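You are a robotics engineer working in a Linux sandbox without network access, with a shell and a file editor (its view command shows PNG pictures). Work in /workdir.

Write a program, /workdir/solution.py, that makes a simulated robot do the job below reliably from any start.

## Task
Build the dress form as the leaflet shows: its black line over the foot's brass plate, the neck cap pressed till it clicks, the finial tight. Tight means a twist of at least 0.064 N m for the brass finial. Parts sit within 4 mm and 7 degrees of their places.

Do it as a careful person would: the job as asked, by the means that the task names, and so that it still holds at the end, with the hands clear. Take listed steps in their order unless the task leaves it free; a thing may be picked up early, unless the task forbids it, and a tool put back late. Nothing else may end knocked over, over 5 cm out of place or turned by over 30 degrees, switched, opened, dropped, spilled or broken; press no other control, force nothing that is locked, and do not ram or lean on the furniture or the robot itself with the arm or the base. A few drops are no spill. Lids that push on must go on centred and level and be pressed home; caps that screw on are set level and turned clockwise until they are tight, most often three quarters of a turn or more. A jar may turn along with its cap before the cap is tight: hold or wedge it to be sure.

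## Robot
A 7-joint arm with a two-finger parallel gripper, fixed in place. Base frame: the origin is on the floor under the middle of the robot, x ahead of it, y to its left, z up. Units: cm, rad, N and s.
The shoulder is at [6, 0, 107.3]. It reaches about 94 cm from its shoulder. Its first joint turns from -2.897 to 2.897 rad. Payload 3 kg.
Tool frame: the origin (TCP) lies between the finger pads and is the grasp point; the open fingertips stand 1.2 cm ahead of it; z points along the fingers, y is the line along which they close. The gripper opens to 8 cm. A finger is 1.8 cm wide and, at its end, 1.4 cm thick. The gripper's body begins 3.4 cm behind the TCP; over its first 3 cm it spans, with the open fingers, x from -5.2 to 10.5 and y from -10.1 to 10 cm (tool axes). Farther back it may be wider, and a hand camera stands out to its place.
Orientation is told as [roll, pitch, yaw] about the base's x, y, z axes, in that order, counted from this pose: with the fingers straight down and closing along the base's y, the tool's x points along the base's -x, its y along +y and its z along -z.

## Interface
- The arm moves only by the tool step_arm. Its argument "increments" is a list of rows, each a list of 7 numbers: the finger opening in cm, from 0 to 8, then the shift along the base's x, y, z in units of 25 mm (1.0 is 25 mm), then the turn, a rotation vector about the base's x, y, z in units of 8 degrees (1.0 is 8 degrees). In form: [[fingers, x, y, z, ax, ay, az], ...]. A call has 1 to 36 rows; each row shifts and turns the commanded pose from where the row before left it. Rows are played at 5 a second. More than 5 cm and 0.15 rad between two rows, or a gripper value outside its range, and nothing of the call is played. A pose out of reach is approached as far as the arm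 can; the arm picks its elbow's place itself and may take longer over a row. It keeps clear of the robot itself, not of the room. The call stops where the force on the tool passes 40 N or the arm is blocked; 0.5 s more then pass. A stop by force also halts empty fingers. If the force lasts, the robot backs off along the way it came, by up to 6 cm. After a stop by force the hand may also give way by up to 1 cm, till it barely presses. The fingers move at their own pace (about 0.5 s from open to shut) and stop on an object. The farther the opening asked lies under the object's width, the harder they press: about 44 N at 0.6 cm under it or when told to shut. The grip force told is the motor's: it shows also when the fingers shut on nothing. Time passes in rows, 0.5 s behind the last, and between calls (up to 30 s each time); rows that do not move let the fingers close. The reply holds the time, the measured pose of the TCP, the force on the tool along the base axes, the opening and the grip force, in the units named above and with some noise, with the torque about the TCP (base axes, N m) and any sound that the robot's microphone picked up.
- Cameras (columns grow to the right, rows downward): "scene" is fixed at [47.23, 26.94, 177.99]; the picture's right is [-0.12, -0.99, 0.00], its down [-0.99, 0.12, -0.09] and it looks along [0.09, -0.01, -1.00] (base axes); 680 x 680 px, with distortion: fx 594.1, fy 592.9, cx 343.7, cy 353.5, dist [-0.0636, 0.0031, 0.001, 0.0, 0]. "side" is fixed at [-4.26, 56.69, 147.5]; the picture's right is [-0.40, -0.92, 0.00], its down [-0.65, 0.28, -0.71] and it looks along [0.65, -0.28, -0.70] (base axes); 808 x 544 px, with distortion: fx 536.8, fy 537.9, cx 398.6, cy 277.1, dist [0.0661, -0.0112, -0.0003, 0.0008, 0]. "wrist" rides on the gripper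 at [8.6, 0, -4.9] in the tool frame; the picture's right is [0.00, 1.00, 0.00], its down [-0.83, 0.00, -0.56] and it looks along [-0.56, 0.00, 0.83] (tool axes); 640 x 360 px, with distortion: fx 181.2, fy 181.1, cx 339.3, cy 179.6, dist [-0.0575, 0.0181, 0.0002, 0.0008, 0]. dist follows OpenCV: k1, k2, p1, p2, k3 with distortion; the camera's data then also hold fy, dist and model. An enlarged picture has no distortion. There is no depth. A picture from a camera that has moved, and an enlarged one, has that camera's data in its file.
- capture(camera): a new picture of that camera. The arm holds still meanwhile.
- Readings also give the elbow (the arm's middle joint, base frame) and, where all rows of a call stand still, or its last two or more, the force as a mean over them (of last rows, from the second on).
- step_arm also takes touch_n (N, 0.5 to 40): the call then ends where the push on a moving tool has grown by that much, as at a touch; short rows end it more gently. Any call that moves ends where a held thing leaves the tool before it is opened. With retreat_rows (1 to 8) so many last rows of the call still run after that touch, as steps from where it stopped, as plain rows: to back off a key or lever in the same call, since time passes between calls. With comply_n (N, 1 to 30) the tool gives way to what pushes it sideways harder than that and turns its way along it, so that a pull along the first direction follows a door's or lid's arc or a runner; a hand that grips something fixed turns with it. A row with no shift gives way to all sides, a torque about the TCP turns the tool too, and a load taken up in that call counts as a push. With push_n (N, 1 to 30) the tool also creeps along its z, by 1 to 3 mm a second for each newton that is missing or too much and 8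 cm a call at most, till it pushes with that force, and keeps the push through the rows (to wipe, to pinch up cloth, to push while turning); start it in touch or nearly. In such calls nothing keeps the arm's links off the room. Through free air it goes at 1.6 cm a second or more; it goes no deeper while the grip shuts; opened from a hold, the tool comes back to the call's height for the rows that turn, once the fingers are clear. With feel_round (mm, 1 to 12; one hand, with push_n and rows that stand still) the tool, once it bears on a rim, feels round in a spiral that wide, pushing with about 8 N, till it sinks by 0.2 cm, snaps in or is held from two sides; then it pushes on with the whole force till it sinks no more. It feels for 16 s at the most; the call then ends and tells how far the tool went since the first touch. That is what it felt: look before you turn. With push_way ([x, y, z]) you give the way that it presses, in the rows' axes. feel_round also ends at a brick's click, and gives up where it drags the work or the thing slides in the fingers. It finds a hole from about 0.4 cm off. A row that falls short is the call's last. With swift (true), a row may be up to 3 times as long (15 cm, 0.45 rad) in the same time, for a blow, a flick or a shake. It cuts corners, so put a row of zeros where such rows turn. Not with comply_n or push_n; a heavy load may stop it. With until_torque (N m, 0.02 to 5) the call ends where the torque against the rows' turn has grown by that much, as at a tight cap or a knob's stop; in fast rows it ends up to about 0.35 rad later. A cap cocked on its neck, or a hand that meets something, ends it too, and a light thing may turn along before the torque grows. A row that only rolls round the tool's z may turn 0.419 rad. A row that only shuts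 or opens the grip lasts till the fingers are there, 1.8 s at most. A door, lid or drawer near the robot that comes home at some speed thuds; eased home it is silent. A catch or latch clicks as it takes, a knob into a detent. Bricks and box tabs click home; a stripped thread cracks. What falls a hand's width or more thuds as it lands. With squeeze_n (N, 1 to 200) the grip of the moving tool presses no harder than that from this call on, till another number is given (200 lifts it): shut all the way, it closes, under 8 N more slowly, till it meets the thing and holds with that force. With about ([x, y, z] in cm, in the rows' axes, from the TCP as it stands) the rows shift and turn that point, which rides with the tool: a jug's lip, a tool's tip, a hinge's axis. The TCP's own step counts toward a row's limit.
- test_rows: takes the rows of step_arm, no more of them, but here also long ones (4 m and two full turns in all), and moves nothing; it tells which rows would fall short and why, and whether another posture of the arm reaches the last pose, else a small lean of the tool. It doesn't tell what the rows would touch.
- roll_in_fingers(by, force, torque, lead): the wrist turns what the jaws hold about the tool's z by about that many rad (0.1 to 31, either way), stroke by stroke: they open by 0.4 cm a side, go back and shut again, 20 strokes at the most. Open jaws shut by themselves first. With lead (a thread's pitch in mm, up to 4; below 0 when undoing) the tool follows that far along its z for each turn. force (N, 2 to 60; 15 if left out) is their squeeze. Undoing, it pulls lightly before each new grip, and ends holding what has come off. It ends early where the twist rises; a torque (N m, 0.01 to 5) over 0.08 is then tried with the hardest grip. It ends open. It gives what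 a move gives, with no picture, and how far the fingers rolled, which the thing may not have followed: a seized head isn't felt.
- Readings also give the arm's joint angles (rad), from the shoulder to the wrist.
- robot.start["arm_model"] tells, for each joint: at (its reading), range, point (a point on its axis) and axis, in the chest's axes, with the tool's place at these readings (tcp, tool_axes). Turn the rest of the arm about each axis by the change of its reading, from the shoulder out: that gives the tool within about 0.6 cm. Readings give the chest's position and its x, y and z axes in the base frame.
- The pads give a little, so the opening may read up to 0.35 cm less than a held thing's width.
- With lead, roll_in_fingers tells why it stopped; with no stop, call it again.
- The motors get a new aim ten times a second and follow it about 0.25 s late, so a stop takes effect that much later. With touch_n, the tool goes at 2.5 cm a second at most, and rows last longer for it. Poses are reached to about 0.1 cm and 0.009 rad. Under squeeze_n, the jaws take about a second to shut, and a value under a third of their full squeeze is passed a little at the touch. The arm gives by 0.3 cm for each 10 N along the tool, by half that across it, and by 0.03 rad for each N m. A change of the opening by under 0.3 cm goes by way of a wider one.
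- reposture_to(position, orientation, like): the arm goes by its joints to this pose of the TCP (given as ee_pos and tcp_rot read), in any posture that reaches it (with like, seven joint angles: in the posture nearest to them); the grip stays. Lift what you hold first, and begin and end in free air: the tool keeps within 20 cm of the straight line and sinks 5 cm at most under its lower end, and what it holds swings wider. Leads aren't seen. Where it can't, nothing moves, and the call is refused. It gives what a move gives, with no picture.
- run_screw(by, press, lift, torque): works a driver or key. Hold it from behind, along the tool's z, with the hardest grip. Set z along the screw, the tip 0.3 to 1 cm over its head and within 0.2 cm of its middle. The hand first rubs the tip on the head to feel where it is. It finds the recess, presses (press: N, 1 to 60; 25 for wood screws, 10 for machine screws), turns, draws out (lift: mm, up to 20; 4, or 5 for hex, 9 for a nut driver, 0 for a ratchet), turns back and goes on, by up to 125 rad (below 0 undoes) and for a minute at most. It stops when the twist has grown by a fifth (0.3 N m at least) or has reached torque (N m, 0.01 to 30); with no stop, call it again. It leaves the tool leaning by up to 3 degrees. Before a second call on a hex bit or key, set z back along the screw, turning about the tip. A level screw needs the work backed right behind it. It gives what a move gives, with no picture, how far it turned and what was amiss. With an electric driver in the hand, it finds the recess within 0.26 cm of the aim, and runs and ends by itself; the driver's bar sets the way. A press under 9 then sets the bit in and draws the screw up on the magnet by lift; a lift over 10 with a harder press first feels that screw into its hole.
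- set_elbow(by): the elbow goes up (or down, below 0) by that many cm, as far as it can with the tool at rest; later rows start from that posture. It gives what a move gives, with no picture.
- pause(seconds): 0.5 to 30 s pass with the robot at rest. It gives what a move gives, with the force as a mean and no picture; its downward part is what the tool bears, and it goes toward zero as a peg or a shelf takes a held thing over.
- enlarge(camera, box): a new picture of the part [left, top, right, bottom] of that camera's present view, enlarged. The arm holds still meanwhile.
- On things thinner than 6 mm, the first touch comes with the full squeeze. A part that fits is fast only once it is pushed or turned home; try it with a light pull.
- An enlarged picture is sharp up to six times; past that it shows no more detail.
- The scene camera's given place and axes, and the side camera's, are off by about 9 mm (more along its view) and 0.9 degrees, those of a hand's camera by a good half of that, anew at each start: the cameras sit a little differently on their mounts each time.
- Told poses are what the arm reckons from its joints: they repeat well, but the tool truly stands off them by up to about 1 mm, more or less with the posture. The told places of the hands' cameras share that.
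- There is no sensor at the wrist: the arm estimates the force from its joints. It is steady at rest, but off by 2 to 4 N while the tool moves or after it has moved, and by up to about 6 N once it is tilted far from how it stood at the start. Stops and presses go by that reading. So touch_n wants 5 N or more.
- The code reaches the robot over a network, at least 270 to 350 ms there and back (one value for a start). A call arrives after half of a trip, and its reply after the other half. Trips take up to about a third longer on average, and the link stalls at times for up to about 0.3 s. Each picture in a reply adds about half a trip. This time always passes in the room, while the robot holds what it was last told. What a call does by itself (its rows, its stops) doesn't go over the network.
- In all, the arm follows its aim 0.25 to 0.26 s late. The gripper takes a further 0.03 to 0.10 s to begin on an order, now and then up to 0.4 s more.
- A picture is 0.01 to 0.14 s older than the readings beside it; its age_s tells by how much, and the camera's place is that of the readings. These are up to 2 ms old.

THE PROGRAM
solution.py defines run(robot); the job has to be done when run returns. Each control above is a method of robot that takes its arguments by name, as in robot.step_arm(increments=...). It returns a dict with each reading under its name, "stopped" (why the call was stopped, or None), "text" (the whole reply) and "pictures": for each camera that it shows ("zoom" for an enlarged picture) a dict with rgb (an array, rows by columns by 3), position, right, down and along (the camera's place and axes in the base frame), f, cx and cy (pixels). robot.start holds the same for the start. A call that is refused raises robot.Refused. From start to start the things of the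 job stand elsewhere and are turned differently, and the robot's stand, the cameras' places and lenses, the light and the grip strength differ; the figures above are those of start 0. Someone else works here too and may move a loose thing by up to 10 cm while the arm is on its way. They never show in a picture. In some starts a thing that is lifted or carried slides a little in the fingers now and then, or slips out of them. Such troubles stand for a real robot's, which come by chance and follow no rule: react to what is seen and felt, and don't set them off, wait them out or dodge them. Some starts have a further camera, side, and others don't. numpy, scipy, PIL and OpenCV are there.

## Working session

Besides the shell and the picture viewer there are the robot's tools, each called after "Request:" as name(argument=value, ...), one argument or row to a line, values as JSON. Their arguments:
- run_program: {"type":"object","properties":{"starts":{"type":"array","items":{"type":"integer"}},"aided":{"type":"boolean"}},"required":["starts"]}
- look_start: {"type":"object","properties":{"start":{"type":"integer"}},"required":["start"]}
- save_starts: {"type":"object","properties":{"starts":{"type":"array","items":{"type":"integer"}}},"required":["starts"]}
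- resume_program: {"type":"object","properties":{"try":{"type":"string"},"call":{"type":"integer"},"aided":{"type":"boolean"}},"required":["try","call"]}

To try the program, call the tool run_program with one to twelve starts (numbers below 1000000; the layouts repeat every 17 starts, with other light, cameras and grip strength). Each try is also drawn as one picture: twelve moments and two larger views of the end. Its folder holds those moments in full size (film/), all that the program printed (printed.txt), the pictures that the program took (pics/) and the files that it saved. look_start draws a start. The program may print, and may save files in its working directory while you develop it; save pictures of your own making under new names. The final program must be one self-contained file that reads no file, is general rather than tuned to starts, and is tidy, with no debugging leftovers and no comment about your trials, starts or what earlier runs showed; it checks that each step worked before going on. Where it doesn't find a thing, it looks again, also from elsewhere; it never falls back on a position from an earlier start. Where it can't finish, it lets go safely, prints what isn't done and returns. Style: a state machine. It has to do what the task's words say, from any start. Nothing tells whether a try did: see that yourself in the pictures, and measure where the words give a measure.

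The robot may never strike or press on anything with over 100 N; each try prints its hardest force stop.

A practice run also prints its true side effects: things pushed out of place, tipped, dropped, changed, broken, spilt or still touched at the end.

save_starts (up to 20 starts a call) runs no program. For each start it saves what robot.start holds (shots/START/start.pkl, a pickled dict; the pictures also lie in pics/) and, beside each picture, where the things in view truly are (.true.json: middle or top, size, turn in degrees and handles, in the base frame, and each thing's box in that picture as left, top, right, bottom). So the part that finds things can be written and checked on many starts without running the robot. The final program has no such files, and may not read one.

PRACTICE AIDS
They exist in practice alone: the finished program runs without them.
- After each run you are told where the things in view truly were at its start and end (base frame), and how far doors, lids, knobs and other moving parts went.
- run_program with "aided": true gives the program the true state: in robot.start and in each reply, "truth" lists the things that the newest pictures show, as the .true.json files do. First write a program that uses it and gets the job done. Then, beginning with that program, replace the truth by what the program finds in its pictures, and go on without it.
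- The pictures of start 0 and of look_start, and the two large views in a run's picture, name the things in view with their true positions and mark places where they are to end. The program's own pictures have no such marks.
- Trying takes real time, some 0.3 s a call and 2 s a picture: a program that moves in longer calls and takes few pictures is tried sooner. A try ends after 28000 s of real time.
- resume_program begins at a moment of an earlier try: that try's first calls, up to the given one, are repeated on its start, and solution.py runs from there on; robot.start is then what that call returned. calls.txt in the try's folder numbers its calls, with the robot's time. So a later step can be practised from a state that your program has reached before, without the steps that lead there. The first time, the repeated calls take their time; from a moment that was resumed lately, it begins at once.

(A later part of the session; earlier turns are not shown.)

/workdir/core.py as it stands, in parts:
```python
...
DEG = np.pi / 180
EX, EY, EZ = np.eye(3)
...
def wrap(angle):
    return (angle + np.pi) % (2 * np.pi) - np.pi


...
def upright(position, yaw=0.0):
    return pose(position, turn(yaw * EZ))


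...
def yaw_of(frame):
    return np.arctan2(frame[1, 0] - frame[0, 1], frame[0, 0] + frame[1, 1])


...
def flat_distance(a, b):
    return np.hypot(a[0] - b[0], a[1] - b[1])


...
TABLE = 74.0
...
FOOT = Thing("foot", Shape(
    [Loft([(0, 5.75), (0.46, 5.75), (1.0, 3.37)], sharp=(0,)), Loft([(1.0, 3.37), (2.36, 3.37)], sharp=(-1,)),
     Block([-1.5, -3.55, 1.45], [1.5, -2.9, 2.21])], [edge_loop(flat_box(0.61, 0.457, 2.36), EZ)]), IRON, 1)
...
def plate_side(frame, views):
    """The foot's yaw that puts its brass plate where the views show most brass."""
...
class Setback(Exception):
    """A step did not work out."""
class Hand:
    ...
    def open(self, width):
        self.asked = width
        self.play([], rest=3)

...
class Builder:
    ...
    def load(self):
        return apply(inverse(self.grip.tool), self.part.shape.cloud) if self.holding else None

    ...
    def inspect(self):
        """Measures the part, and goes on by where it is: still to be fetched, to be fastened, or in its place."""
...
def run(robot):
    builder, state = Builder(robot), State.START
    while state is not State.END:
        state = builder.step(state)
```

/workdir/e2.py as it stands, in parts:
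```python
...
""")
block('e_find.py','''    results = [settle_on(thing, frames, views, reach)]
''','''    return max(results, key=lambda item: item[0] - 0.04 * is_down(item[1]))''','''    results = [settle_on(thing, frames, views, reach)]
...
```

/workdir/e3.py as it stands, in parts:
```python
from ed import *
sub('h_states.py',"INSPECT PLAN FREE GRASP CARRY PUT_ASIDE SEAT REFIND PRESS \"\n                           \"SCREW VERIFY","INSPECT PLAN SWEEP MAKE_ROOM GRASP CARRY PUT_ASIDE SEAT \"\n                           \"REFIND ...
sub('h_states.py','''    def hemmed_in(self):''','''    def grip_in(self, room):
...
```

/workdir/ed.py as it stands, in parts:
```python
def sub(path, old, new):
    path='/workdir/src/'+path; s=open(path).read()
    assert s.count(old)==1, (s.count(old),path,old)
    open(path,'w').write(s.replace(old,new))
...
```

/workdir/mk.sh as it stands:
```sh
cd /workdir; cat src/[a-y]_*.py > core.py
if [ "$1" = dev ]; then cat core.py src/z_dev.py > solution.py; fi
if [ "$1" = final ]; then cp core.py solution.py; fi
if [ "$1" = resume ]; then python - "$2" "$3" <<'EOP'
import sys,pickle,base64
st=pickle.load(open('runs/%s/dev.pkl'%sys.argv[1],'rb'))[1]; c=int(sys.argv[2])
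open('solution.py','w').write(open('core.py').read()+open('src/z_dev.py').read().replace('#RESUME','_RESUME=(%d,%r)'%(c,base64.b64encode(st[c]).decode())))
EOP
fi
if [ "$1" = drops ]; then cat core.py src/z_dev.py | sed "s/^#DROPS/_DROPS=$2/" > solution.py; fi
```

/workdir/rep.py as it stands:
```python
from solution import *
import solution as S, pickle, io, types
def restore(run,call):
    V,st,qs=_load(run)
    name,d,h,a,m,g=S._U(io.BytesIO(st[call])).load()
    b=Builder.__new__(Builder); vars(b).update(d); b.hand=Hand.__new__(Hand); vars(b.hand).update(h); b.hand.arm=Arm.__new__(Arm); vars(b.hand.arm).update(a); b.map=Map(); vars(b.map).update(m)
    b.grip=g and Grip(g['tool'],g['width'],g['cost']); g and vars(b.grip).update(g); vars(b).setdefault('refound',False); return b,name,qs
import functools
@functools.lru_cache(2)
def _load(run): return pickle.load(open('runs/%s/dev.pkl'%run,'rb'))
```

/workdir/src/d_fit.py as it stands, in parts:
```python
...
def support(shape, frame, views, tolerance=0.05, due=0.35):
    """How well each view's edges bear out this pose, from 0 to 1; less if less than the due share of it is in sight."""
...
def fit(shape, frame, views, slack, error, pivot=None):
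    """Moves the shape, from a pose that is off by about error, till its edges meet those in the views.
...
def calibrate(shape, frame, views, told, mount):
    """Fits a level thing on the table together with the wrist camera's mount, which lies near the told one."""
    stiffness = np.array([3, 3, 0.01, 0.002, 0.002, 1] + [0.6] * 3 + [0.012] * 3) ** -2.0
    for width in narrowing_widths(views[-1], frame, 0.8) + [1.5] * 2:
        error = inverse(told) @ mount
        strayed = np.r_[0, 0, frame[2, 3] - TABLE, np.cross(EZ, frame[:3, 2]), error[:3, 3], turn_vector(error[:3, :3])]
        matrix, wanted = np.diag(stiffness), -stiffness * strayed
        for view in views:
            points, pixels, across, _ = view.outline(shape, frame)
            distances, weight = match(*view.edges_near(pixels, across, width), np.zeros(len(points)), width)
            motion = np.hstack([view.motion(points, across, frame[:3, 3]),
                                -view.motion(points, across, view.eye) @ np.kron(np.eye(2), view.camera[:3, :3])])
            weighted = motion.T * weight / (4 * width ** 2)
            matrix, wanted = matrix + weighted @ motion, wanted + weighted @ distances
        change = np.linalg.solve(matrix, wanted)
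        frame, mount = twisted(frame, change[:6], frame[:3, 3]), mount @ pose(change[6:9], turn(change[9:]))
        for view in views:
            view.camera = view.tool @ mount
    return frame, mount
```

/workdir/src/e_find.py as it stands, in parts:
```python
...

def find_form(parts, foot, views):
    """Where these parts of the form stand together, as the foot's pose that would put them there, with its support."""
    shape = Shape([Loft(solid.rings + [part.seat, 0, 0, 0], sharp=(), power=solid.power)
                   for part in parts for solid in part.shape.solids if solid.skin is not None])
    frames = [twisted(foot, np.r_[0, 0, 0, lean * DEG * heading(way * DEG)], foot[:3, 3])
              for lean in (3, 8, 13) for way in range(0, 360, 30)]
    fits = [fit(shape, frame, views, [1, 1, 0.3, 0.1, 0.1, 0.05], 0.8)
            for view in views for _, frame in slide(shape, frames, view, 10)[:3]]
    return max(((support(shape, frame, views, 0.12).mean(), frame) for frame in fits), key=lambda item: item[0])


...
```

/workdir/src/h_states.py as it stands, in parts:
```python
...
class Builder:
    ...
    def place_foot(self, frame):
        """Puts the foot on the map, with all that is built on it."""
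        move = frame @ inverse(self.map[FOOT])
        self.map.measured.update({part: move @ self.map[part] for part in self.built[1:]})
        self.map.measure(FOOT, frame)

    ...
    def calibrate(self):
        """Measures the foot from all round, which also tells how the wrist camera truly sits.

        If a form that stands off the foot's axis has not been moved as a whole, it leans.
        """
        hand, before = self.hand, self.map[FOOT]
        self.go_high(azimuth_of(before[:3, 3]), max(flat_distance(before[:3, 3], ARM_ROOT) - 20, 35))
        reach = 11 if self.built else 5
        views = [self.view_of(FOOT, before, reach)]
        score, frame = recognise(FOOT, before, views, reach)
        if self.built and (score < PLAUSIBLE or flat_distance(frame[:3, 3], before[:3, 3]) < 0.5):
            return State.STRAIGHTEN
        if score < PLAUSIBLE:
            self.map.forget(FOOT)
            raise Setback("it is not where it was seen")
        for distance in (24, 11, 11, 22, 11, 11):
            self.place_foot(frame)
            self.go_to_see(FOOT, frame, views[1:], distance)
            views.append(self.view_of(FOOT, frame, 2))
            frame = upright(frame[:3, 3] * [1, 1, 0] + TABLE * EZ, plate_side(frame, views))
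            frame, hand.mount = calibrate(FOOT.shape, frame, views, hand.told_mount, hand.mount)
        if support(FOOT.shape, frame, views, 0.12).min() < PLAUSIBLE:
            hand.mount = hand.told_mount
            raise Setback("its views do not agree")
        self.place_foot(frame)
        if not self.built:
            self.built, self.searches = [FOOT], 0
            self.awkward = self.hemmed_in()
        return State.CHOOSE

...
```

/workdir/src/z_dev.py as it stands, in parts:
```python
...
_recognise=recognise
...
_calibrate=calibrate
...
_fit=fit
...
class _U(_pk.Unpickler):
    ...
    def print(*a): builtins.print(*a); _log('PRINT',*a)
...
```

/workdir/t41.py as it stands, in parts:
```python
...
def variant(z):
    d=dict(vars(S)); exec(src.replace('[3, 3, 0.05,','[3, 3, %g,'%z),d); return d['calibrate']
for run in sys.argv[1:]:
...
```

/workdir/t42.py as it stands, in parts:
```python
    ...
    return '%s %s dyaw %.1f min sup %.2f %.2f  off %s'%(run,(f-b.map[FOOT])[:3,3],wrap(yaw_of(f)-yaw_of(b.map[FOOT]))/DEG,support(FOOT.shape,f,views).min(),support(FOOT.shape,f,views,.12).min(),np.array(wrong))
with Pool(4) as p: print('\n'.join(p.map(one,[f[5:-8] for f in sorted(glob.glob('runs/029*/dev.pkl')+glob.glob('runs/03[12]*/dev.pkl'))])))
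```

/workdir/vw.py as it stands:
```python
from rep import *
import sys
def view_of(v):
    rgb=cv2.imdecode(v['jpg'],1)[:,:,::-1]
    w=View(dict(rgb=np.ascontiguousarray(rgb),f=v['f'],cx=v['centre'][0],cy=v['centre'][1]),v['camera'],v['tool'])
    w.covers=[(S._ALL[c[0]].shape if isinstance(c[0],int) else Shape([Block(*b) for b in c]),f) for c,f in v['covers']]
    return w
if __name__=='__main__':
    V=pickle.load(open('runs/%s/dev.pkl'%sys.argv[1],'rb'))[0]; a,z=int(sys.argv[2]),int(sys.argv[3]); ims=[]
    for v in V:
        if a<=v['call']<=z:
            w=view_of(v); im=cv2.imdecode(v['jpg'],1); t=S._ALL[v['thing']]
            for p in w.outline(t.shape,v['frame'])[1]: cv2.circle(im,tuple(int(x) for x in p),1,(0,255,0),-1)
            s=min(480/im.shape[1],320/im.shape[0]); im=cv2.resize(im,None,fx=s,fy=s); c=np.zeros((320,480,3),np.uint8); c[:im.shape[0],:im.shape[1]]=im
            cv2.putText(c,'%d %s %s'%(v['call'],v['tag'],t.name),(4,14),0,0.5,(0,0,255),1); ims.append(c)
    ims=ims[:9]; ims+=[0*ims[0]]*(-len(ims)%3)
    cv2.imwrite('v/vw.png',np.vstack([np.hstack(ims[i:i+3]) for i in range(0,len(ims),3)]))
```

```bash
cd /workdir && ls runs | tail -40; ls runs/032_start421; sed -n 95,110p src/c_parts.py; cat src/z_dev.py | head -130; ls shots | head -50 | tr '\n' ' '
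```

```text
028_start309
028_start310
028_start311
029_start312
029_start313
029_start314
029_start315
029_start316
029_start317
029_start318
029_start319
029_start320
029_start321
029_start322
029_start323
030_start186
031_start400
031_start401
031_start402
031_start403
031_start404
031_start405
031_start406
031_start407
031_start408
031_start409
031_start410
031_start411
032_start412
032_start413
032_start414
032_start415
032_start416
032_start417
032_start418
032_start419
032_start420
032_start421
032_start422
032_start423
calls.txt
dev.pkl
film
film.png
log.txt
overview_15.jpg
overview_174.jpg
pics
printed.txt
solution.py
        return [turn(45 * DEG * heading(way * DEG)) for way in range(0, 360 // (self.turns or 8), 45)] if self in PARTS else []


FOOT = Thing("foot", Shape(
    [Loft([(0, 5.75), (0.46, 5.75), (1.0, 3.37)], sharp=(0,)), Loft([(1.0, 3.37), (2.36, 3.37)], sharp=(-1,)),
     Block([-1.5, -3.55, 1.45], [1.5, -2.9, 2.21])], [edge_loop(flat_box(0.61, 0.457, 2.36), EZ)]), IRON, 1)
CUSHION = Thing("pin cushion", Shape(
    [Loft([(0, 2.35), (0.34, 2.71), (0.95, 2.88), (1.48, 2.71), (1.83, 2.23)], sharp=(), bore=1.38)],
    [rim(1.02, 1.44), rim(1.38, 1.83)]), RED, 0, 2.4)
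POST = Thing("post", Shape(
    [Block([-0.576, -0.4, 0], [0.576, 0.4, 1.6]), tenon(7.8, 0.576, 0.4, 1.57),
     Loft([(1.6, 0.88), (3.77, 0.88), (4.2, 0.63), (4.7, 0.83), (5.2, 0.63), (5.63, 0.88), (7.8, 0.88)])]),
    WALNUT, 2, 0.8)
PLATE = Thing("oval plate", Shape(
    [Loft([(0, 4.42, 2.92), (0.15, 4.57, 3.08), (0.82, 4.57, 3.08), (0.97, 4.42, 2.92)], sharp=(), power=OVAL),
     tenon(0.97)]), WALNUT, 2, 8.6)

# ================================================================ DEV ONLY
import pickle as _pk, time as _tm, base64 as _b64, os as _os
np.set_printoptions(precision=2, suppress=True, linewidth=200)
_NAMES={'dress form foot':FOOT,'pin cushion':CUSHION,'turned post':POST,'oval plate':PLATE,'hip section':HIP,'waist section':WAIST,'bust section':BUST,'shoulder section':SHOULDER,'neck cap':CAP,'brass finial':FINIAL}
_ALL=[FOOT,*PARTS,HOLDER,LEAFLET,*BOARDS,POST_IN_HOLDER]
_D=dict(calls=0,truth={},clock=0,log=[],views=[],states={})
_RESUME=None; _LIMIT=1500; _DROPS={}
#DROPS
#RESUME
def _log(*a):
    _D['log'].append(' '.join(str(x) for x in a))
class _Robot:
    def __init__(s,r): s.r=r; s.start=r.start; s.Refused=r.Refused
    def __getattr__(s,n):
        def f(**kw):
            slip=False
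            if n=='step_arm' and _D.get('drop') is not None:
                rows=kw['increments']; k=_D['drop']
                if k<len(rows)-1:
                    rows=rows[:k+3][:30]; rows=rows+[[0.]*7]*(k+3-len(rows))
                    kw['increments']=rows[:k]+[[min(_D['width']+1.2,8)]+r[1:] for r in rows[k:]]+[[min(_D['width']+1.2,8)]+[0.]*6]*2+[[0.]*7]*5; slip=True; _D['drop']=None
                else: _D['drop']=k-(len(rows)-1)
            rep=getattr(s.r,n)(**kw)
            if slip: rep=dict(rep,stopped='FORCED DROP'); _log('FORCED DROP')
            _D['calls']+=1; _D['clock']=rep.get('clock',_D['clock']); _D['reply']=rep
            for t in rep.get('truth') or []:
                if t['name'] in _NAMES: _D['truth'][_NAMES[t['name']]]=t
            opts={k:v for k,v in kw.items() if k not in('increments','box','camera','push_way','position','orientation','like')}
            if n!='enlarge' and n!='capture' and (opts or rep.get('stopped') or rep.get('heard') or 'leant' in rep['text']):
                extra=[l for l in rep['text'].split('\n') if not l.startswith(('clock','ee_pos','tcp_rot','contact','wrist_t','opening','gripper','joint','elbow','chest','mean','truth','hardest','joints'))]
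                _log('     #%d'%_D['calls'],n,opts,rep['ee_pos'],'F',rep['contact_force'],'open',rep['opening'],' | '.join(extra)[:300])
            if 'joint angles' in rep: _D['q']=rep['joint angles']; _D.setdefault('qs',[]).append((_D['calls'],rep['ee_pos'],rep['tcp_rot'],rep['joint angles'],rep['elbow'],rep['text']))
            return rep
        return f
def _err(thing,frame):
    t=_D['truth'].get(thing)
    if t is None: return ''
    c=apply(frame,(thing.shape.low+thing.shape.high)/2)
    y=wrap(thing.turns*(yaw_of(frame)-t['yaw']*DEG))/max(thing.turns,1)/DEG
    return 'err %s yaw %.1f tilt %.1f/%s'%(c-t['centre'],y,tilt_of(frame)/DEG,t['tilt'])
def _keep(tag,thing,frame,view):
    ok,jpg=cv2.imencode('.jpg',view.rgb[:,:,::-1],[1,93])
    _D['views'].append(dict(tag=tag,call=_D['calls'],thing=_ALL.index(thing),frame=frame,jpg=jpg,f=view.f,centre=view.centre,camera=view.camera,tool=view.tool,
        covers=[([i for i,t in enumerate(_ALL) if t.shape is sh] or [(b.low,b.high) for b in sh.solids],fr) for sh,fr in view.covers],truth=_D['truth'].get(thing)))
_recognise=recognise
def recognise(thing,rough,views,reach):
    t=_tm.process_time(); s,f=_recognise(thing,rough,views,reach)
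    _log('   recognise',thing.name,'%.2f'%s,support(thing.shape,f,views),'moved',(f-rough)[:3,3],_err(thing,f),'cpu %.1f'%(_tm.process_time()-t)); _keep('rec',thing,f,views[0]); return s,f
_find_form=find_form
def find_form(parts,foot,views):
    s,f=_find_form(parts,foot,views); g=f@upright(parts[-1].seat*EZ); _log('   find_form %.2f'%s,_err(parts[-1],g))
    for v in views: _keep('form',parts[-1],g,v)
    return s,f
_rightway=rightway
def rightway(thing,frame,views):
    f,m=_rightway(thing,frame,views); _log('   rightway %.2f'%m,_err(thing,f)); return f,m
_in_hand=in_hand
def in_hand(thing,expected,view):
    s,h=_in_hand(thing,expected,view); d=h@inverse(expected)
    _log('   in_hand %.2f'%s,'shift',apply(h,thing.shape.middle)-apply(expected,thing.shape.middle),'turn',turn_vector(d[:3,:3])/DEG,_err(thing,view.tool@h)); _keep('hand',thing,view.tool@h,view); return s,h
_calibrate=calibrate
def calibrate(shape,frame,views,told,mount):
    f,m=_calibrate(shape,frame,views,told,mount); e=inverse(told)@m
    _log('   calib',e[:3,3],turn_vector(e[:3,:3])/DEG,support(shape,f,views),_err(FOOT,f)); _keep('cal',FOOT,f,views[-1]); return f,m
_fit=fit
def fit(shape,frame,views,slack,error,pivot=None):
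    f=_fit(shape,frame,views,slack,error,pivot)
    import sys
    who=sys._getframe(1).f_code.co_name
    if who in('grasp','seat','turned_in_form'):
        thing=[t for t in _ALL if t.shape is shape][0]
        _log('   fit',who,thing.name,support(shape,f,views),'moved',(f-frame)[:3,3],'%.1f'%(wrap(yaw_of(f)-yaw_of(frame))/DEG),_err(thing,f))
        for v in views: _keep(who,thing,f,v)
    return f
_creep=Hand.creep
def _c(self,goal,way=EZ,step=0.12):
    a=(self.tool-goal)[:3,3]; r=_creep(self,goal,way,step); _log('   creep from',a,'to',(self.tool-goal)[:3,3],'turn',turn_vector(self.tool[:3,:3]@goal[:3,:3].T)/DEG); return r
Hand.creep=_c
_locate=Overview.locate
def _l(self,things):
    r=_locate(self,things)
    for t in things: _log('   located',t.name,*(() if t not in r else (r[t][:3,3],'tilt %.0f'%(tilt_of(r[t])/DEG),_err(POST if t is POST_IN_HOLDER else t,r[t]))))
    cv2.imwrite('overview_%d.jpg'%_D['calls'],self.view.rgb[:,:,::-1])
    return r
Overview.locate=_l
class _P(_pk.Pickler):
    def persistent_id(s,o): return _ALL.index(o) if isinstance(o,Thing) else o.name if isinstance(o,State) else None
class _U(_pk.Unpickler):
    def persistent_load(s,i): return State[i] if isinstance(i,str) else _ALL[i]
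def _dump(b,state):
    import io; f=io.BytesIO()
    d={k:v for k,v in vars(b).items() if k not in('robot','hand','arm','map','grip')}
    _P(f).dump((state.name,d,{k:v for k,v in vars(b.hand).items() if k not in('robot','lens','arm')},vars(b.hand.arm),vars(b.map),b.grip and vars(b.grip))); return f.getvalue()
def run(robot):
    import io,traceback,builtins
    robot=_Robot(robot); global print
    def print(*a): builtins.print(*a); _log('PRINT',*a)
    if _RESUME:
        name,d,h,a,m,g=_U(io.BytesIO(_b64.b64decode(_RESUME[1]))).load()
        b=Builder.__new__(Builder); vars(b).update(d); b.robot=robot; b.hand=Hand(robot); vars(b.hand).update(h); vars(b.hand.arm).update(a); b.map=Map(); vars(b.map).update(m)
        b.grip=g and Grip(g['tool'],g['width'],g['cost']); g and vars(b.grip).update(g); vars(b).setdefault('refound',False); state=State[name]; _D['calls']=_RESUME[0]+1
    else: b,state=Builder(robot),State.START
    t0=_tm.time(); _rng=np.random.default_rng(int(abs(robot.start['pictures']['scene']['position'][0])*100) if not _RESUME else 0)
    try:
        while state is not State.END and _D['calls']<_LIMIT and _tm.time()-t0<2700:
            try: _D['states'][_D['calls']]=_dump(b,state)
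            except Exception as e: _log('dump failed',e)
            q=np.array(_D.get('q',[0]*7)); dq=q-b.hand.arm.solve([b.hand.tool])[0][0]
            _log('== #%d t=%.0f real %.0f'%(_D['calls'],_D['clock'],_tm.time()-t0),state.name,b.part.name,'staging' if b.staging else '','j3 %.2f dq %.2f'%(q[2],np.abs(dq).max()),
                 'grip pitch %.0f cost %.1f%s'%(b.grip.pitch/DEG,b.grip.cost,' PINCH'*b.grip.pinch) if state is State.GRASP else 'lean %.0f'%(tilt_of(b.goal)/DEG) if state is State.PUT_ASIDE else '')
            _D['drop']=None
            if state is State.CARRY and b.visits[state,b.part]==0 and b.holding and _rng.random()<_DROPS.get(b.part.name[:3],0): _D['drop']=int(_rng.integers(0,9)); _D['width']=b.grip.width
            state=b.step(state)
    except Exception: print(traceback.format_exc())
    if _D['truth'] and FOOT in _D['truth']:
        F=_D['truth'][FOOT]
        _log('TRUE yaws',[(t.name[:4],round(wrap(t.turns*(v['yaw']-F['yaw'])*DEG)/t.turns/DEG)) for t,v in _D['truth'].items() if t.turns])
    open('log.txt','w').write('\n'.join(_D['log'])); _pk.dump((_D['views'],_D['states'],_D.get('qs')),open('dev.pkl','wb'))
    print('real %.0f s, clock %.0f, calls %d'%(_tm.time()-t0,_D['clock'],_D['calls']))
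0 1 10 1003 1020 11 12 13 14 15 16 17 18 19 2 20 26 3 33 34 4 5 50 5000 5001 5002 5003 5004 5005 5006 5007 5008 6 67 7 8 9 
```

```bash
cd /workdir && sh mk.sh dev && python t39.py 032_start421
```

```text
[39.86 22.37 73.76] 172.26866689002125 [0.75 0.58 0.67 0.69 0.7  0.67 0.73]
22 [ 34.47  20.31 119.01] [ 0.61 -0.66  0.01  2.39  0.    1.42  0.  ] own fit [-0.    0.05  0.09] -0.1 [0.86]
29 [39.36  9.88 95.78] [ 0.11 -0.43  0.01  2.86  0.77  0.8  -2.03] own fit [ 0.04 -0.04 -0.03] -0.1 [0.77]
41 [37.39 21.62 85.74] [ 0.35 -0.01  0.1   2.86 -0.91  0.06  1.09] own fit [-0.05  0.04  0.01] -0.2 [0.78]
43 [42.67 21.72 85.77] [ 0.35  0.13  0.14  2.51  0.24  0.7  -2.59] own fit [-0.02 -0.01 -0.05] 0.2 [0.76]
46 [45.41 31.91 94.02] [ 0.7   0.33  0.04  1.93 -0.17  1.39 -3.38] own fit [-0.03 -0.02 -0.08] -0.2 [0.73]
51 [39.89 22.37 86.05] [ 0.79  0.02 -0.21  2.71  0.01  0.41  1.37] own fit [-0.03 -0.05  0.02] -0.1 [0.82]
54 [37.42 20.91 85.57] [ 0.67 -0.01 -0.2   2.92 -0.47 -0.04  0.43] own fit [-0.02  0.01  0.05] -0.2 [0.79]
None [39.87 22.38 73.99] [0.11 0.18 0.13] [-0.76 -0.09  0.55] [0.37 0.5  0.69 0.68 0.64 0.44 0.76]
0 [39.86 22.36 74.  ] [-0.09  0.05  0.11] [-1.11  0.56 -0.01] [0.26 0.76 0.67 0.73 0.74 0.55 0.73]
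1 [39.86 22.39 73.99] [0.11 0.24 0.12] [-0.55 -0.05  0.23] [0.81 0.29 0.72 0.65 0.49 0.42 0.78]
2 [39.88 22.35 73.99] [0.18 0.15 0.1 ] [-0.82 -0.3   0.77] [0.33 0.58 0.51 0.72 0.57 0.66 0.62]
3 [39.89 22.42 73.99] [0.16 0.26 0.18] [-0.57 -0.17  0.45] [0.81 0.39 0.71 0.44 0.68 0.36 0.77]
4 [39.86 22.35 73.99] [0.11 0.23 0.09] [-0.55 -0.11  0.27] [0.83 0.27 0.61 0.68 0.35 0.61 0.74]
5 [39.88 22.41 73.99] [0.13 0.27 0.13] [-0.58 -0.17  0.58] [0.75 0.38 0.76 0.56 0.69 0.31 0.72]
6 [39.88 22.36 73.99] [0.15 0.19 0.09] [-0.74 -0.21  0.67] [0.4  0.55 0.57 0.7  0.61 0.52 0.64]
```

```bash
cd /workdir && ls shots/0 shots/0/pics; python - <<'E'
import json,glob
f=glob.glob('shots/0/pics/*scene.true.json')[0]; d=json.load(open(f)); print(d if not isinstance(d,list) else d[:3])
E
```

```text
shots/0:
pics
start.pkl

shots/0/pics:
000_scene.json
000_scene.png
000_scene.true.json
000_side.json
000_side.png
000_side.true.json
000_wrist.json
000_wrist.png
000_wrist.true.json
{'time_s': 0.0, 'things': [{'name': 'dress form foot', 'centre': [60.0, 36.6, 75.2], 'size': [11.6, 11.6, 2.4], 'yaw': 71.0, 'tilt': 0, 'foot_top_z': [74.0, 76.4], 'box': [252, 322, 318, 386]}, {'name': 'pin cushion', 'centre': [53.7, 52.5, 75.7], 'size': [5.8, 5.5, 1.9], 'yaw': -72.0, 'tilt': 0, 'foot_top_z': [74.8, 76.7], 'box': [180, 381, 214, 414]}, {'name': 'turned post', 'centre': [47.0, 48.9, 79.6], 'size': [1.8, 1.8, 9.4], 'yaw': -45.0, 'tilt': 0, 'foot_top_z': [74.9, 84.3], 'box': [205, 428, 224, 441]}, {'name': 'oval plate', 'centre': [39.0, 61.2, 76.2], 'size': [9.2, 6.2, 2.9], 'yaw': -147.0, 'tilt': 0, 'foot_top_z': [74.8, 77.7], 'box': [132, 461, 178, 512]}, {'name': 'hip section', 'centre': [82.1, 8.5, 78.2], 'size': [9.3, 6.4, 6.8], 'yaw': -114.0, 'tilt': 0, 'foot_top_z': [74.8, 81.6], 'box': [404,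 192, 457, 236]}, {'name': 'waist section', 'centre': [27.3, 41.8, 77.3], 'size': [7.8, 5.5, 6.6], 'yaw': 155.0, 'tilt': 0, 'foot_top_z': [74.0, 80.6], 'box': [251, 521, 290, 571]}, {'name': 'bust section', 'centre': [71.5, 25.2, 77.9], 'size': [8.7, 6.2, 6.2], 'yaw': 110.0, 'tilt': 0, 'foot_top_z': [74.8, 81.0], 'box': [320, 261, 369, 300]}, {'name': 'shoulder section', 'centre': [51.1, 68.6, 77.8], 'size': [9.4, 5.6, 6.6], 'yaw': -102.0, 'tilt': 8, 'foot_top_z': [73.8, 81.8], 'box': [82, 406, 135, 439]}, {'name': 'neck cap', 'centre': [58.0, 10.2, 75.1], 'size': [2.9, 2.9, 2.3], 'yaw': 83.0, 'tilt': 0, 'foot_top_z': [74.0, 76.3], 'box': [427, 342, 444, 359]}, {'name': 'brass finial', 'centre': [90.9, 21.5, 76.2], 'size': [2.3, 2.3, 2.8], 'yaw': -8.0, 'tilt': 0, 'foot_top_z': [74.8, 77.6], 'box': [346, 168, 360, 183]}]}
```

```bash
cd /workdir && cat > t43.py <<'E'
from rep import *
from vw import view_of
import sys,glob,json,inspect
from multiprocessing import Pool
np.set_printoptions(precision=1,suppress=True,linewidth=220)
src=inspect.getsource(S._calibrate)
def variant(z):
    d=dict(vars(S)); exec(src.replace('[3, 3, 0.01,','[3, 3, %g,'%z),d); return d['calibrate']
def true_yaw(start):
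    for t in json.load(open('shots/%d/pics/000_scene.true.json'%(start%17)))['things']:
        if 'foot' in t['name']: return t['yaw']*DEG,np.array(t['centre'])
def one(run):
    V,st,qs=pickle.load(open('runs/%s/dev.pkl'%run,'rb'))
    c=[k for k in sorted(st) if restore(run,k)[0].built][0]; b=restore(run,c)[0]
    views=[view_of(v) for v in V if v['thing']==0 and v['tag'] in('rec','cal') and v['call']<=c][-7:]
    ty,tc=true_yaw(int(run.split('start')[1])); out='%s'%run
    for z in (0.05,0.01):
        cal=variant(z)
        m=b.hand.told_mount; views[0].camera=views[0].tool@m; f=S._recognise(FOOT,b.map[FOOT],views[:1],3)[1]
        for k in range(2,len(views)+1):
            for v in views: v.camera=v.tool@m
            f=upright(f[:3,3]*[1,1,0]+TABLE*EZ,plate_side(f,views[:k])); ps=yaw_of(f); f,m=cal(FOOT.shape,f,views[:k],b.hand.told_mount,m)
        own=[]
        for v in views:
            g=S._fit(FOOT.shape,f,[v],[.3,.3,.3,.002,.002,.2],.4); own.append(wrap(yaw_of(g)-ty)/DEG)
        out+=' | z%.2f xy %.2f ps %5.1f cal %5.1f med %5.1f'%(f[2,3]-74,flat_distance(f[:3,3],tc),wrap(ps-ty)/DEG,wrap(yaw_of(f)-ty)/DEG,np.median(own))
    return out+' %s'%np.array(own)
with Pool(4) as p: print('\n'.join(p.map(one,[f[5:-8] for f in sorted(glob.glob('runs/029*/dev.pkl')+glob.glob('runs/03[12]*/dev.pkl'))])))
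E
time python t43.py
```

```text
029_start312 | z-0.00 xy 0.09 ps  -1.0 cal  -1.0 med  -0.9 | z-0.00 xy 0.09 ps  -1.0 cal  -1.0 med  -0.9 [-0.5 -0.3 -1.  -0.8 -1.3 -1.6 -0.9]
029_start313 | z0.03 xy 0.06 ps  -2.0 cal  -0.7 med  -0.7 | z0.00 xy 0.06 ps  -2.0 cal  -0.7 med  -0.7 [-1.4 -0.7 -0.5 -0.3 -0.8 -0.7 -0.7]
029_start314 | z-0.00 xy 0.03 ps   0.0 cal   0.4 med   0.4 | z-0.00 xy 0.03 ps   0.0 cal   0.4 med   0.4 [ 1.   0.2 -0.1  0.   0.4  0.8  0.7]
029_start315 | z0.01 xy 0.05 ps -13.0 cal  -1.8 med   0.2 | z0.00 xy 0.04 ps -13.0 cal  -1.2 med   0.2 [1.1 0.8 0.1 0.2 0.4 0.2 0.2]
029_start316 | z0.03 xy 0.11 ps   4.0 cal  -0.0 med   0.2 | z0.00 xy 0.11 ps   4.0 cal  -0.0 med   0.2 [-0.1  0.2  0.3 -0.3  0.4  0.8 -0.3]
029_start317 | z-0.01 xy 0.07 ps   1.0 cal   0.1 med   0.6 | z-0.00 xy 0.07 ps   1.0 cal   0.1 med   0.5 [ 0.2  0.5 -0.1  0.6  0.5  0.3  0.7]
029_start318 | z-0.06 xy 0.06 ps   1.0 cal  -0.2 med  -0.2 | z-0.00 xy 0.06 ps   1.0 cal  -0.1 med  -0.2 [-0.3 -0.1  0.2 -0.4 -0.2  1.  -0.3]
029_start319 | z-0.02 xy 0.07 ps  -1.0 cal  -0.6 med  -0.7 | z-0.00 xy 0.07 ps  -1.0 cal  -0.5 med  -0.7 [-0.7 -0.7 -0.2 -0.4 -0.5 -1.2 -1.7]
029_start320 | z0.07 xy 0.06 ps   0.0 cal   0.3 med   0.4 | z0.01 xy 0.06 ps   0.0 cal   0.2 med   0.3 [-0.5  0.6  0.   0.3  0.6  0.4  0.3]
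029_start321 | z0.01 xy 0.03 ps  -1.0 cal  -0.1 med  -0.0 | z0.00 xy 0.03 ps  -1.0 cal  -0.1 med  -0.0 [-1.1 -0.5 -0.2  1.1  0.5  0.1 -0. ]
029_start322 | z-0.01 xy 0.08 ps   1.0 cal  -0.2 med  -0.4 | z-0.00 xy 0.08 ps   1.0 cal  -0.2 med  -0.4 [ 1.1 -0.1 -0.4 -0.  -0.7 -1.3 -0.6]
029_start323 | z0.00 xy 0.05 ps   1.0 cal   0.4 med   0.6 | z0.00 xy 0.05 ps   1.0 cal   0.5 med   0.5 [ 1.   1.4  0.6  0.5  0.2 -1.8  0.3]
031_start400 | z0.00 xy 0.03 ps  -3.0 cal  -0.1 med   0.0 | z0.00 xy 0.03 ps  -3.0 cal  -0.1 med   0.0 [ 2.8  0.5  0.   0.1 -0.3 -0.3 -0.1]
031_start401 | z0.02 xy 0.18 ps   4.0 cal  -0.2 med   0.0 | z0.00 xy 0.18 ps   4.0 cal  -0.1 med   0.0 [-0.5  0.   0.  -0.9  0.1  0.3 -0.6]
031_start402 | z0.04 xy 0.10 ps   1.0 cal   0.2 med   0.1 | z0.00 xy 0.10 ps   1.0 cal   0.2 med  -0.0 [-0.2  0.7 -0.  -0.2 -0.   0.5  0.5]
031_start403 | z0.00 xy 0.02 ps   3.0 cal  -0.5 med  -0.8 | z0.00 xy 0.02 ps   3.0 cal  -0.6 med  -0.8 [-0.8 -0.6 -0.9 -1.1 -0.4  0.1 -1.1]
031_start404 | z0.05 xy 0.08 ps   1.0 cal  -0.5 med  -0.6 | z0.01 xy 0.08 ps   1.0 cal  -0.6 med  -0.6 [-1.8 -0.6 -0.1  1.3  0.1 -0.9 -1.1]
031_start405 | z-0.01 xy 0.17 ps   0.0 cal   0.1 med  -0.1 | z-0.00 xy 0.17 ps   0.0 cal   0.1 med  -0.1 [ 0.1 -0.1 -0.4 -0.9  0.7  0.5 -0.5]
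031_start406 | z0.03 xy 0.03 ps  -1.0 cal  -0.0 med  -0.0 | z0.00 xy 0.02 ps  -1.0 cal  -0.1 med   0.0 [ 0.2 -0.3  0.1  0.1 -0.2  0.  -0.1]
031_start407 | z-0.01 xy 0.08 ps   1.0 cal  -0.2 med  -0.0 | z-0.00 xy 0.08 ps   1.0 cal  -0.2 med   0.0 [ 0.1  1.4  1.1  0.  -0.6 -1.1  0. ]
031_start408 | z0.00 xy 0.05 ps   1.0 cal   0.2 med   0.3 | z0.00 xy 0.05 ps   1.0 cal   0.2 med   0.3 [ 0.9  1.2  0.6 -0.1  0.2  0.1  0.3]
031_start409 | z-0.01 xy 0.09 ps  -7.0 cal  -0.5 med  -0.9 | z-0.00 xy 0.09 ps  -7.0 cal  -0.5 med  -0.8 [-1.7 -1.1 -0.8 -0.4 -0.2 -0.3 -1.5]
031_start410 | z0.03 xy 0.02 ps   0.0 cal  -0.1 med   0.1 | z0.00 xy 0.02 ps   0.0 cal  -0.2 med   0.1 [ 2.  -0.9  0.1 -0.4  0.4 -0.7  0.7]
031_start411 | z0.03 xy 0.01 ps   0.0 cal   0.2 med   0.3 | z0.00 xy 0.02 ps   0.0 cal   0.3 med   0.3 [ 0.7  0.2  0.3 -0.  -0.4  1.5  0.3]
032_start412 | z-0.04 xy 0.13 ps  -1.0 cal   0.7 med   0.7 | z-0.00 xy 0.13 ps  -1.0 cal   0.7 med   0.6 [0.3 0.2 0.6 0.5 0.8 0.9 0.9]
032_start413 | z0.02 xy 0.06 ps   0.0 cal  -0.0 med   0.1 | z0.00 xy 0.06 ps   0.0 cal  -0.0 med   0.1 [-0.2  0.6 -0.   1.   0.1 -0.4  0.2]
032_start414 | z0.01 xy 0.14 ps   1.0 cal  -0.4 med  -0.5 | z0.00 xy 0.14 ps   1.0 cal  -0.3 med  -0.5 [-1.2  0.5 -0.2 -0.5 -0.3 -0.5 -0.5]
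032_start415 | z0.02 xy 0.09 ps   0.0 cal  -0.4 med  -0.7 | z0.00 xy 0.09 ps   0.0 cal  -0.3 med  -0.7 [-1.1 -1.8 -0.9 -0.5 -0.7 -0.5 -0.4]
032_start416 | z0.03 xy 0.03 ps   0.0 cal   0.0 med   0.1 | z0.00 xy 0.03 ps   0.0 cal   0.1 med   0.1 [ 0.1  0.1 -0.2 -0.3  0.4  0.1  0.1]
032_start417 | z-0.01 xy 0.02 ps  -3.0 cal  -0.1 med  -0.2 | z-0.00 xy 0.02 ps  -3.0 cal  -0.1 med   0.3 [ 1.6  0.3 -0.4  0.4  0.7 -0.9 -0.2]
032_start418 | z0.01 xy 0.04 ps   2.0 cal  -0.0 med   0.1 | z0.00 xy 0.04 ps   2.0 cal  -0.0 med   0.1 [ 0.  -0.   0.1 -0.2  0.3  0.4  0.1]
032_start419 | z0.00 xy 0.03 ps  -1.0 cal   0.3 med   0.1 | z0.00 xy 0.03 ps  -1.0 cal   0.2 med   0.1 [-0.1  0.1  0.5  0.6 -0.2 -0.1  0.2]
032_start420 | z0.00 xy 0.08 ps   1.0 cal  -0.4 med  -0.9 | z0.00 xy 0.08 ps   1.0 cal  -0.4 med  -0.9 [-0.9 -0.4 -1.  -1.5 -0.3  0.1 -2.3]
032_start421 | z-0.24 xy 0.07 ps  -1.0 cal  -1.0 med  -1.4 | z-0.01 xy 0.08 ps  15.0 cal   3.8 med  -1.0 [-1.  -0.6 -1.   0.  -0.5 -1.2 -1.7]
032_start422 | z0.00 xy 0.12 ps   0.0 cal   0.0 med  -0.1 | z0.00 xy 0.12 ps   0.0 cal   0.0 med  -0.1 [-0.6 -0.1 -1.2 -0.3  0.4  0.2  0. ]
032_start423 | z-0.04 xy 0.06 ps   1.0 cal  -0.2 med  -0.2 | z-0.00 xy 0.06 ps   1.0 cal  -0.1 med  -0.3 [-0.9 -0.3 -0.5 -1.2 -0.  -0.1 -0.1]
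real	0m58.596s
user	1m54.685s
sys	0m0.556s
```

```bash
cd /workdir && head -40 runs/032_start421/log.txt; cat runs/032_start421/printed.txt | head -30
```

```text
== #1 t=0 real 0 START foot  j3 0.00 dq 2.74 
== #2 t=2 real 1 SEEK foot  j3 -0.16 dq 0.18 
   located foot [39.64 24.02 74.48] tilt 5 
   located pin cushion [22.64 30.65 74.43] tilt 7 
   located post in its holder [32.64 43.37 74.68] tilt 1 
   located oval plate [ 9.93 53.19 74.74] tilt 12 
   located hip section [63.07 24.99 74.53] tilt 1 
   located waist section [30.59 53.08 74.83] tilt 0 
   located bust section [46.88 37.4  74.58] tilt 1 
   located shoulder section [38.04 65.48 74.66] tilt 1 
   located neck cap [75.79 12.81 74.39] tilt 1 
   located finial [88.76 14.02 74.41] tilt 1 
== #15 t=10 real 72 CALIBRATE foot  j3 -0.01 dq 0.01 
   recognise foot 0.90 [0.9] moved [-0.31 -2.14 -0.58]  cpu 0.3
   calib [-0.13  0.26  0.19] [-0.72 -0.08  0.49] [0.89 0.8 ] 
   calib [0.08 0.39 0.24] [-0.45 -0.2   0.4 ] [0.89 0.76 0.81] 
   calib [0.11 0.2  0.18] [-0.55 -0.16  0.54] [0.85 0.44 0.79 0.66] 
   calib [0.13 0.18 0.18] [-0.58 -0.21  0.71] [0.78 0.46 0.71 0.67 0.67] 
   calib [0.19 0.06 0.24] [-0.65 -0.36  0.89] [0.75 0.63 0.58 0.69 0.66 0.65] 
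   calib [0.17 0.03 0.25] [-0.68 -0.31  0.84] [0.75 0.59 0.67 0.71 0.72 0.68 0.75] 
== #54 t=102 real 162 CHOOSE foot  j3 -0.20 dq 0.21 
== #54 t=102 real 162 INSPECT pin cushion  j3 -0.20 dq 0.21 
   recognise pin cushion 0.84 [0.84] moved [ 0.47 -0.04 -0.13]  cpu 0.1
   recognise pin cushion 0.80 [0.81 0.78] moved [-0.05  0.05 -0.02]  cpu 0.2
== #64 t=128 real 185 PLAN pin cushion  j3 -0.07 dq 0.07 
== #64 t=128 real 185 GRASP pin cushion  j3 -0.07 dq 0.07 grip pitch 24 cost 1.5
   fit grasp pin cushion [0.83] moved [-0.02 -0.09 -0.03] 0.0 
     #69 step_arm {'touch_n': 6} [23.01, 28.67, 75.8] F [0.2, 1.0, 1.9] open 8.0 
   creep from [0.35 0.49 2.93] to [ 0.11 -0.05 -0.05] turn [ 0.17 -0.31 -0.16]
     #70 step_arm {'squeeze_n': 12} [23.02, 28.66, 75.8] F [0.7, 0.8, 1.4] open 5.73 
== #71 t=146 real 203 CARRY pin cushion  j3 -0.03 dq 0.04 
   in_hand 0.82 shift [ 0.09 -0.03 -0.03] turn [-0.12  0.39 -0.34] 
== #74 t=152 real 212 SEAT pin cushion  j3 -0.00 dq 0.00 
   in_hand 0.82 shift [-0.02 -0.    0.01] turn [-0.1  -0.07 -0.28] 
   fit seat foot [0.9] moved [-0.08 -0.05 -0.06] 0.0 
     #82 step_arm {'touch_n': 6} [39.85, 22.37, 77.88] F [1.3, -0.4, 1.6] open 5.73 stopped in row 7: the force on the tool changed by as much as was asked; the commanded pose now lies on the row's line, as far along as the tool got
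   creep from [-0.01  0.07  1.14] to [ 0.05 -0.02  0.62] turn [ 0.27 -0.04 -0.29]
== #84 t=166 real 230 INSPECT pin cushion  j3 0.01 dq 0.01 
   recognise pin cushion 0.81 [0.81] moved [ 0.01 -0.02 -0.01]  cpu 0.1
   recognise pin cushion 0.83 [0.86 0.8 ] moved [ 0.11  0.08 -0.09]  cpu 0.3
post, grasp: the fingers did not shut on it rightly
oval plate, carry: the arm was stopped: stopped in row 8: the held thing left the tool; the commanded pose is now the measured one
bust section, grasp: the fingers did not shut on it rightly
The dress form is built.
real 1451 s, clock 1173, calls 524
```

View /workdir/v/t39.png

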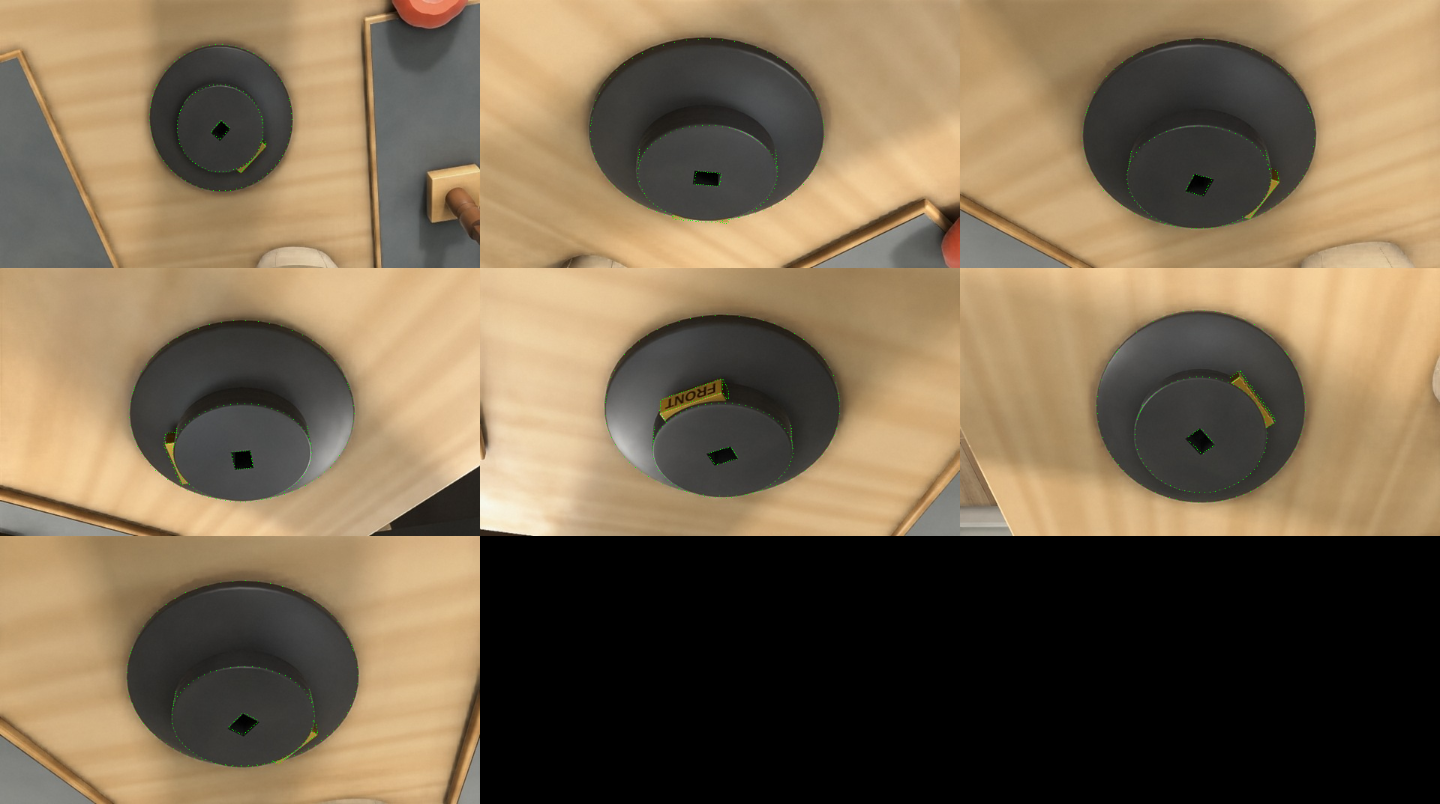

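```bash
cd /workdir && cp -r src src_bak6 && cat ed.py && python - <<'E'
from ed import sub
sub('e_find.py','''def find_form(parts, foot, views):''','''def plate_turn(frame, views):
    """How far the foot is turned from this pose, as most views have it when each is free to shift it."""
    turns = []
    for view in views:
        fits = [fit(FOOT.shape, frame @ upright((0, 0, 0), spin * DEG), [view], [0.3, 0.3, 0.3, 0.002, 0.002, 0.2], 0.4)
                for spin in (-10, 0, 10)]
        turns.append(wrap(yaw_of(max(fits, key=lambda found: support(FOOT.shape, found, [view])[0])) - yaw_of(frame)))
    return np.median(turns)


def find_form(parts, foot, views):''')
sub('h_states.py','''            raise Setback("its views do not agree")
        self.place_foot(frame)
''','''            raise Setback("its views do not agree")
        self.place_foot(frame @ upright((0, 0, 0), plate_turn(frame, views)))
''')
E
sh mk.sh dev
python - <<'E'
s=open('/workdir/t43.py').read()
a=s.index('    for z in (0.05,0.01):'); b=s.index('with Pool')
s=s[:a]+'''    m=b.hand.told_mount; views[0].camera=views[0].tool@m; f=S._recognise(FOOT,b.map[FOOT],views[:1],3)[1]
    for k in range(2,len(views)+1):
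        for v in views: v.camera=v.tool@m
        f=upright(f[:3,3]*[1,1,0]+TABLE*EZ,plate_side(f,views[:k])); ps=yaw_of(f); f,m=S._calibrate(FOOT.shape,f,views[:k],b.hand.told_mount,m)
    import time; t=time.process_time()
    r=[wrap(yaw_of(g)+plate_turn(g,views)-ty)/DEG for g in [f@upright((0,0,0),d*DEG) for d in (0,-12,12)]]
    return out+' cal %5.1f  refined %s cpu %.1f'%(wrap(yaw_of(f)-ty)/DEG,np.array(r),(time.process_time()-t)/3)
'''+s[b:]
open('/workdir/t44.py','w').write(s)
E
time python t44.py
```

```text
def sub(path, old, new):
    path='/workdir/src/'+path; s=open(path).read()
    assert s.count(old)==1, (s.count(old),path,old)
    open(path,'w').write(s.replace(old,new))
def block(path, start, end, new):
    path='/workdir/src/'+path; s=open(path).read()
    a=s.index(start); b=s.index(end,a) if end else len(s)
    open(path,'w').write(s[:a]+new+s[b:])
029_start312 cal  -1.0  refined [-0.9 -1.  -0.9] cpu 0.5
029_start313 cal  -0.7  refined [-0.7 -0.8 -0.3] cpu 0.5
029_start314 cal   0.4  refined [0.5 0.3 0.4] cpu 0.5
029_start315 cal  -1.2  refined [0.3 0.3 0.2] cpu 0.5
029_start316 cal  -0.0  refined [0.  0.1 0.2] cpu 0.5
029_start317 cal   0.1  refined [0.5 0.3 0.4] cpu 0.5
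029_start318 cal  -0.1  refined [-0.2 -0.2 -0.1] cpu 0.5
029_start319 cal  -0.5  refined [-0.7 -0.7 -0.4] cpu 0.5
029_start320 cal   0.2  refined [0.1 0.4 0.4] cpu 0.5
029_start321 cal  -0.1  refined [-0.  -0.2 -0. ] cpu 0.5
029_start322 cal  -0.2  refined [-0.3 -0.5 -0. ] cpu 0.5
029_start323 cal   0.5  refined [0.5 0.6 0.6] cpu 0.5
031_start400 cal  -0.1  refined [ 0.  -0.2  0. ] cpu 0.5
031_start401 cal  -0.1  refined [-0.5 -0.6  0. ] cpu 0.5
031_start402 cal   0.2  refined [ 0.  -0.   0.2] cpu 0.6
031_start403 cal  -0.6  refined [-0.6 -0.9 -0.5] cpu 0.5
031_start404 cal  -0.6  refined [-0.4 -1.  -0.1] cpu 0.5
031_start405 cal   0.1  refined [-0.1 -0.2  0.1] cpu 0.5
031_start406 cal  -0.1  refined [ 0.  -0.5 -0.1] cpu 0.5
031_start407 cal  -0.2  refined [ 0.1 -0.1  0.1] cpu 0.5
031_start408 cal   0.2  refined [0.6 0.3 0.5] cpu 0.5
031_start409 cal  -0.5  refined [-0.8 -1.  -0.8] cpu 0.5
031_start410 cal  -0.2  refined [ 0.  -0.2 -0. ] cpu 0.5
031_start411 cal   0.3  refined [0.3 0.2 0.3] cpu 0.5
032_start412 cal   0.7  refined [0.7 0.5 0.8] cpu 0.5
032_start413 cal  -0.0  refined [0.3 0.1 0.3] cpu 0.5
032_start414 cal  -0.3  refined [-0.4 -0.5 -0.5] cpu 0.6
032_start415 cal  -0.3  refined [-0.9 -0.7 -0.7] cpu 0.5
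032_start416 cal   0.1  refined [0.2 0.1 0.1] cpu 0.5
032_start417 cal  -0.1  refined [ 0.2 -0.4  0.4] cpu 0.5
032_start418 cal  -0.0  refined [0.2 0.1 0.1] cpu 0.5
032_start419 cal   0.2  refined [0.2 0.  0.2] cpu 0.5
032_start420 cal  -0.4  refined [-0.9 -0.9 -0.4] cpu 0.5
032_start421 cal   3.8  refined [-1.  -1.1 -1. ] cpu 0.5
032_start422 cal   0.0  refined [-0.1 -0.1 -0.1] cpu 0.5
032_start423 cal  -0.1  refined [-0.1 -0.3 -0. ] cpu 0.5
real	0m56.712s
user	1m50.421s
sys	0m0.551s
```

```bash
cd /workdir && sh mk.sh final && python -c "import ast,sys; ast.parse(open('solution.py').read()); import solution" && wc solution.py && grep -n "open(\|pickle\|truth\|imwrite\|time\." solution.py; awk 'length>130' solution.py | wc -l
```

```text
  1992  12518 103405 solution.py
1317:    def open(self, width):
1644:        self.hand.open(self.grip.opening)
1963:        self.hand.open(max(self.hand.opening, self.grip.opening if self.grip else 0))
0
```

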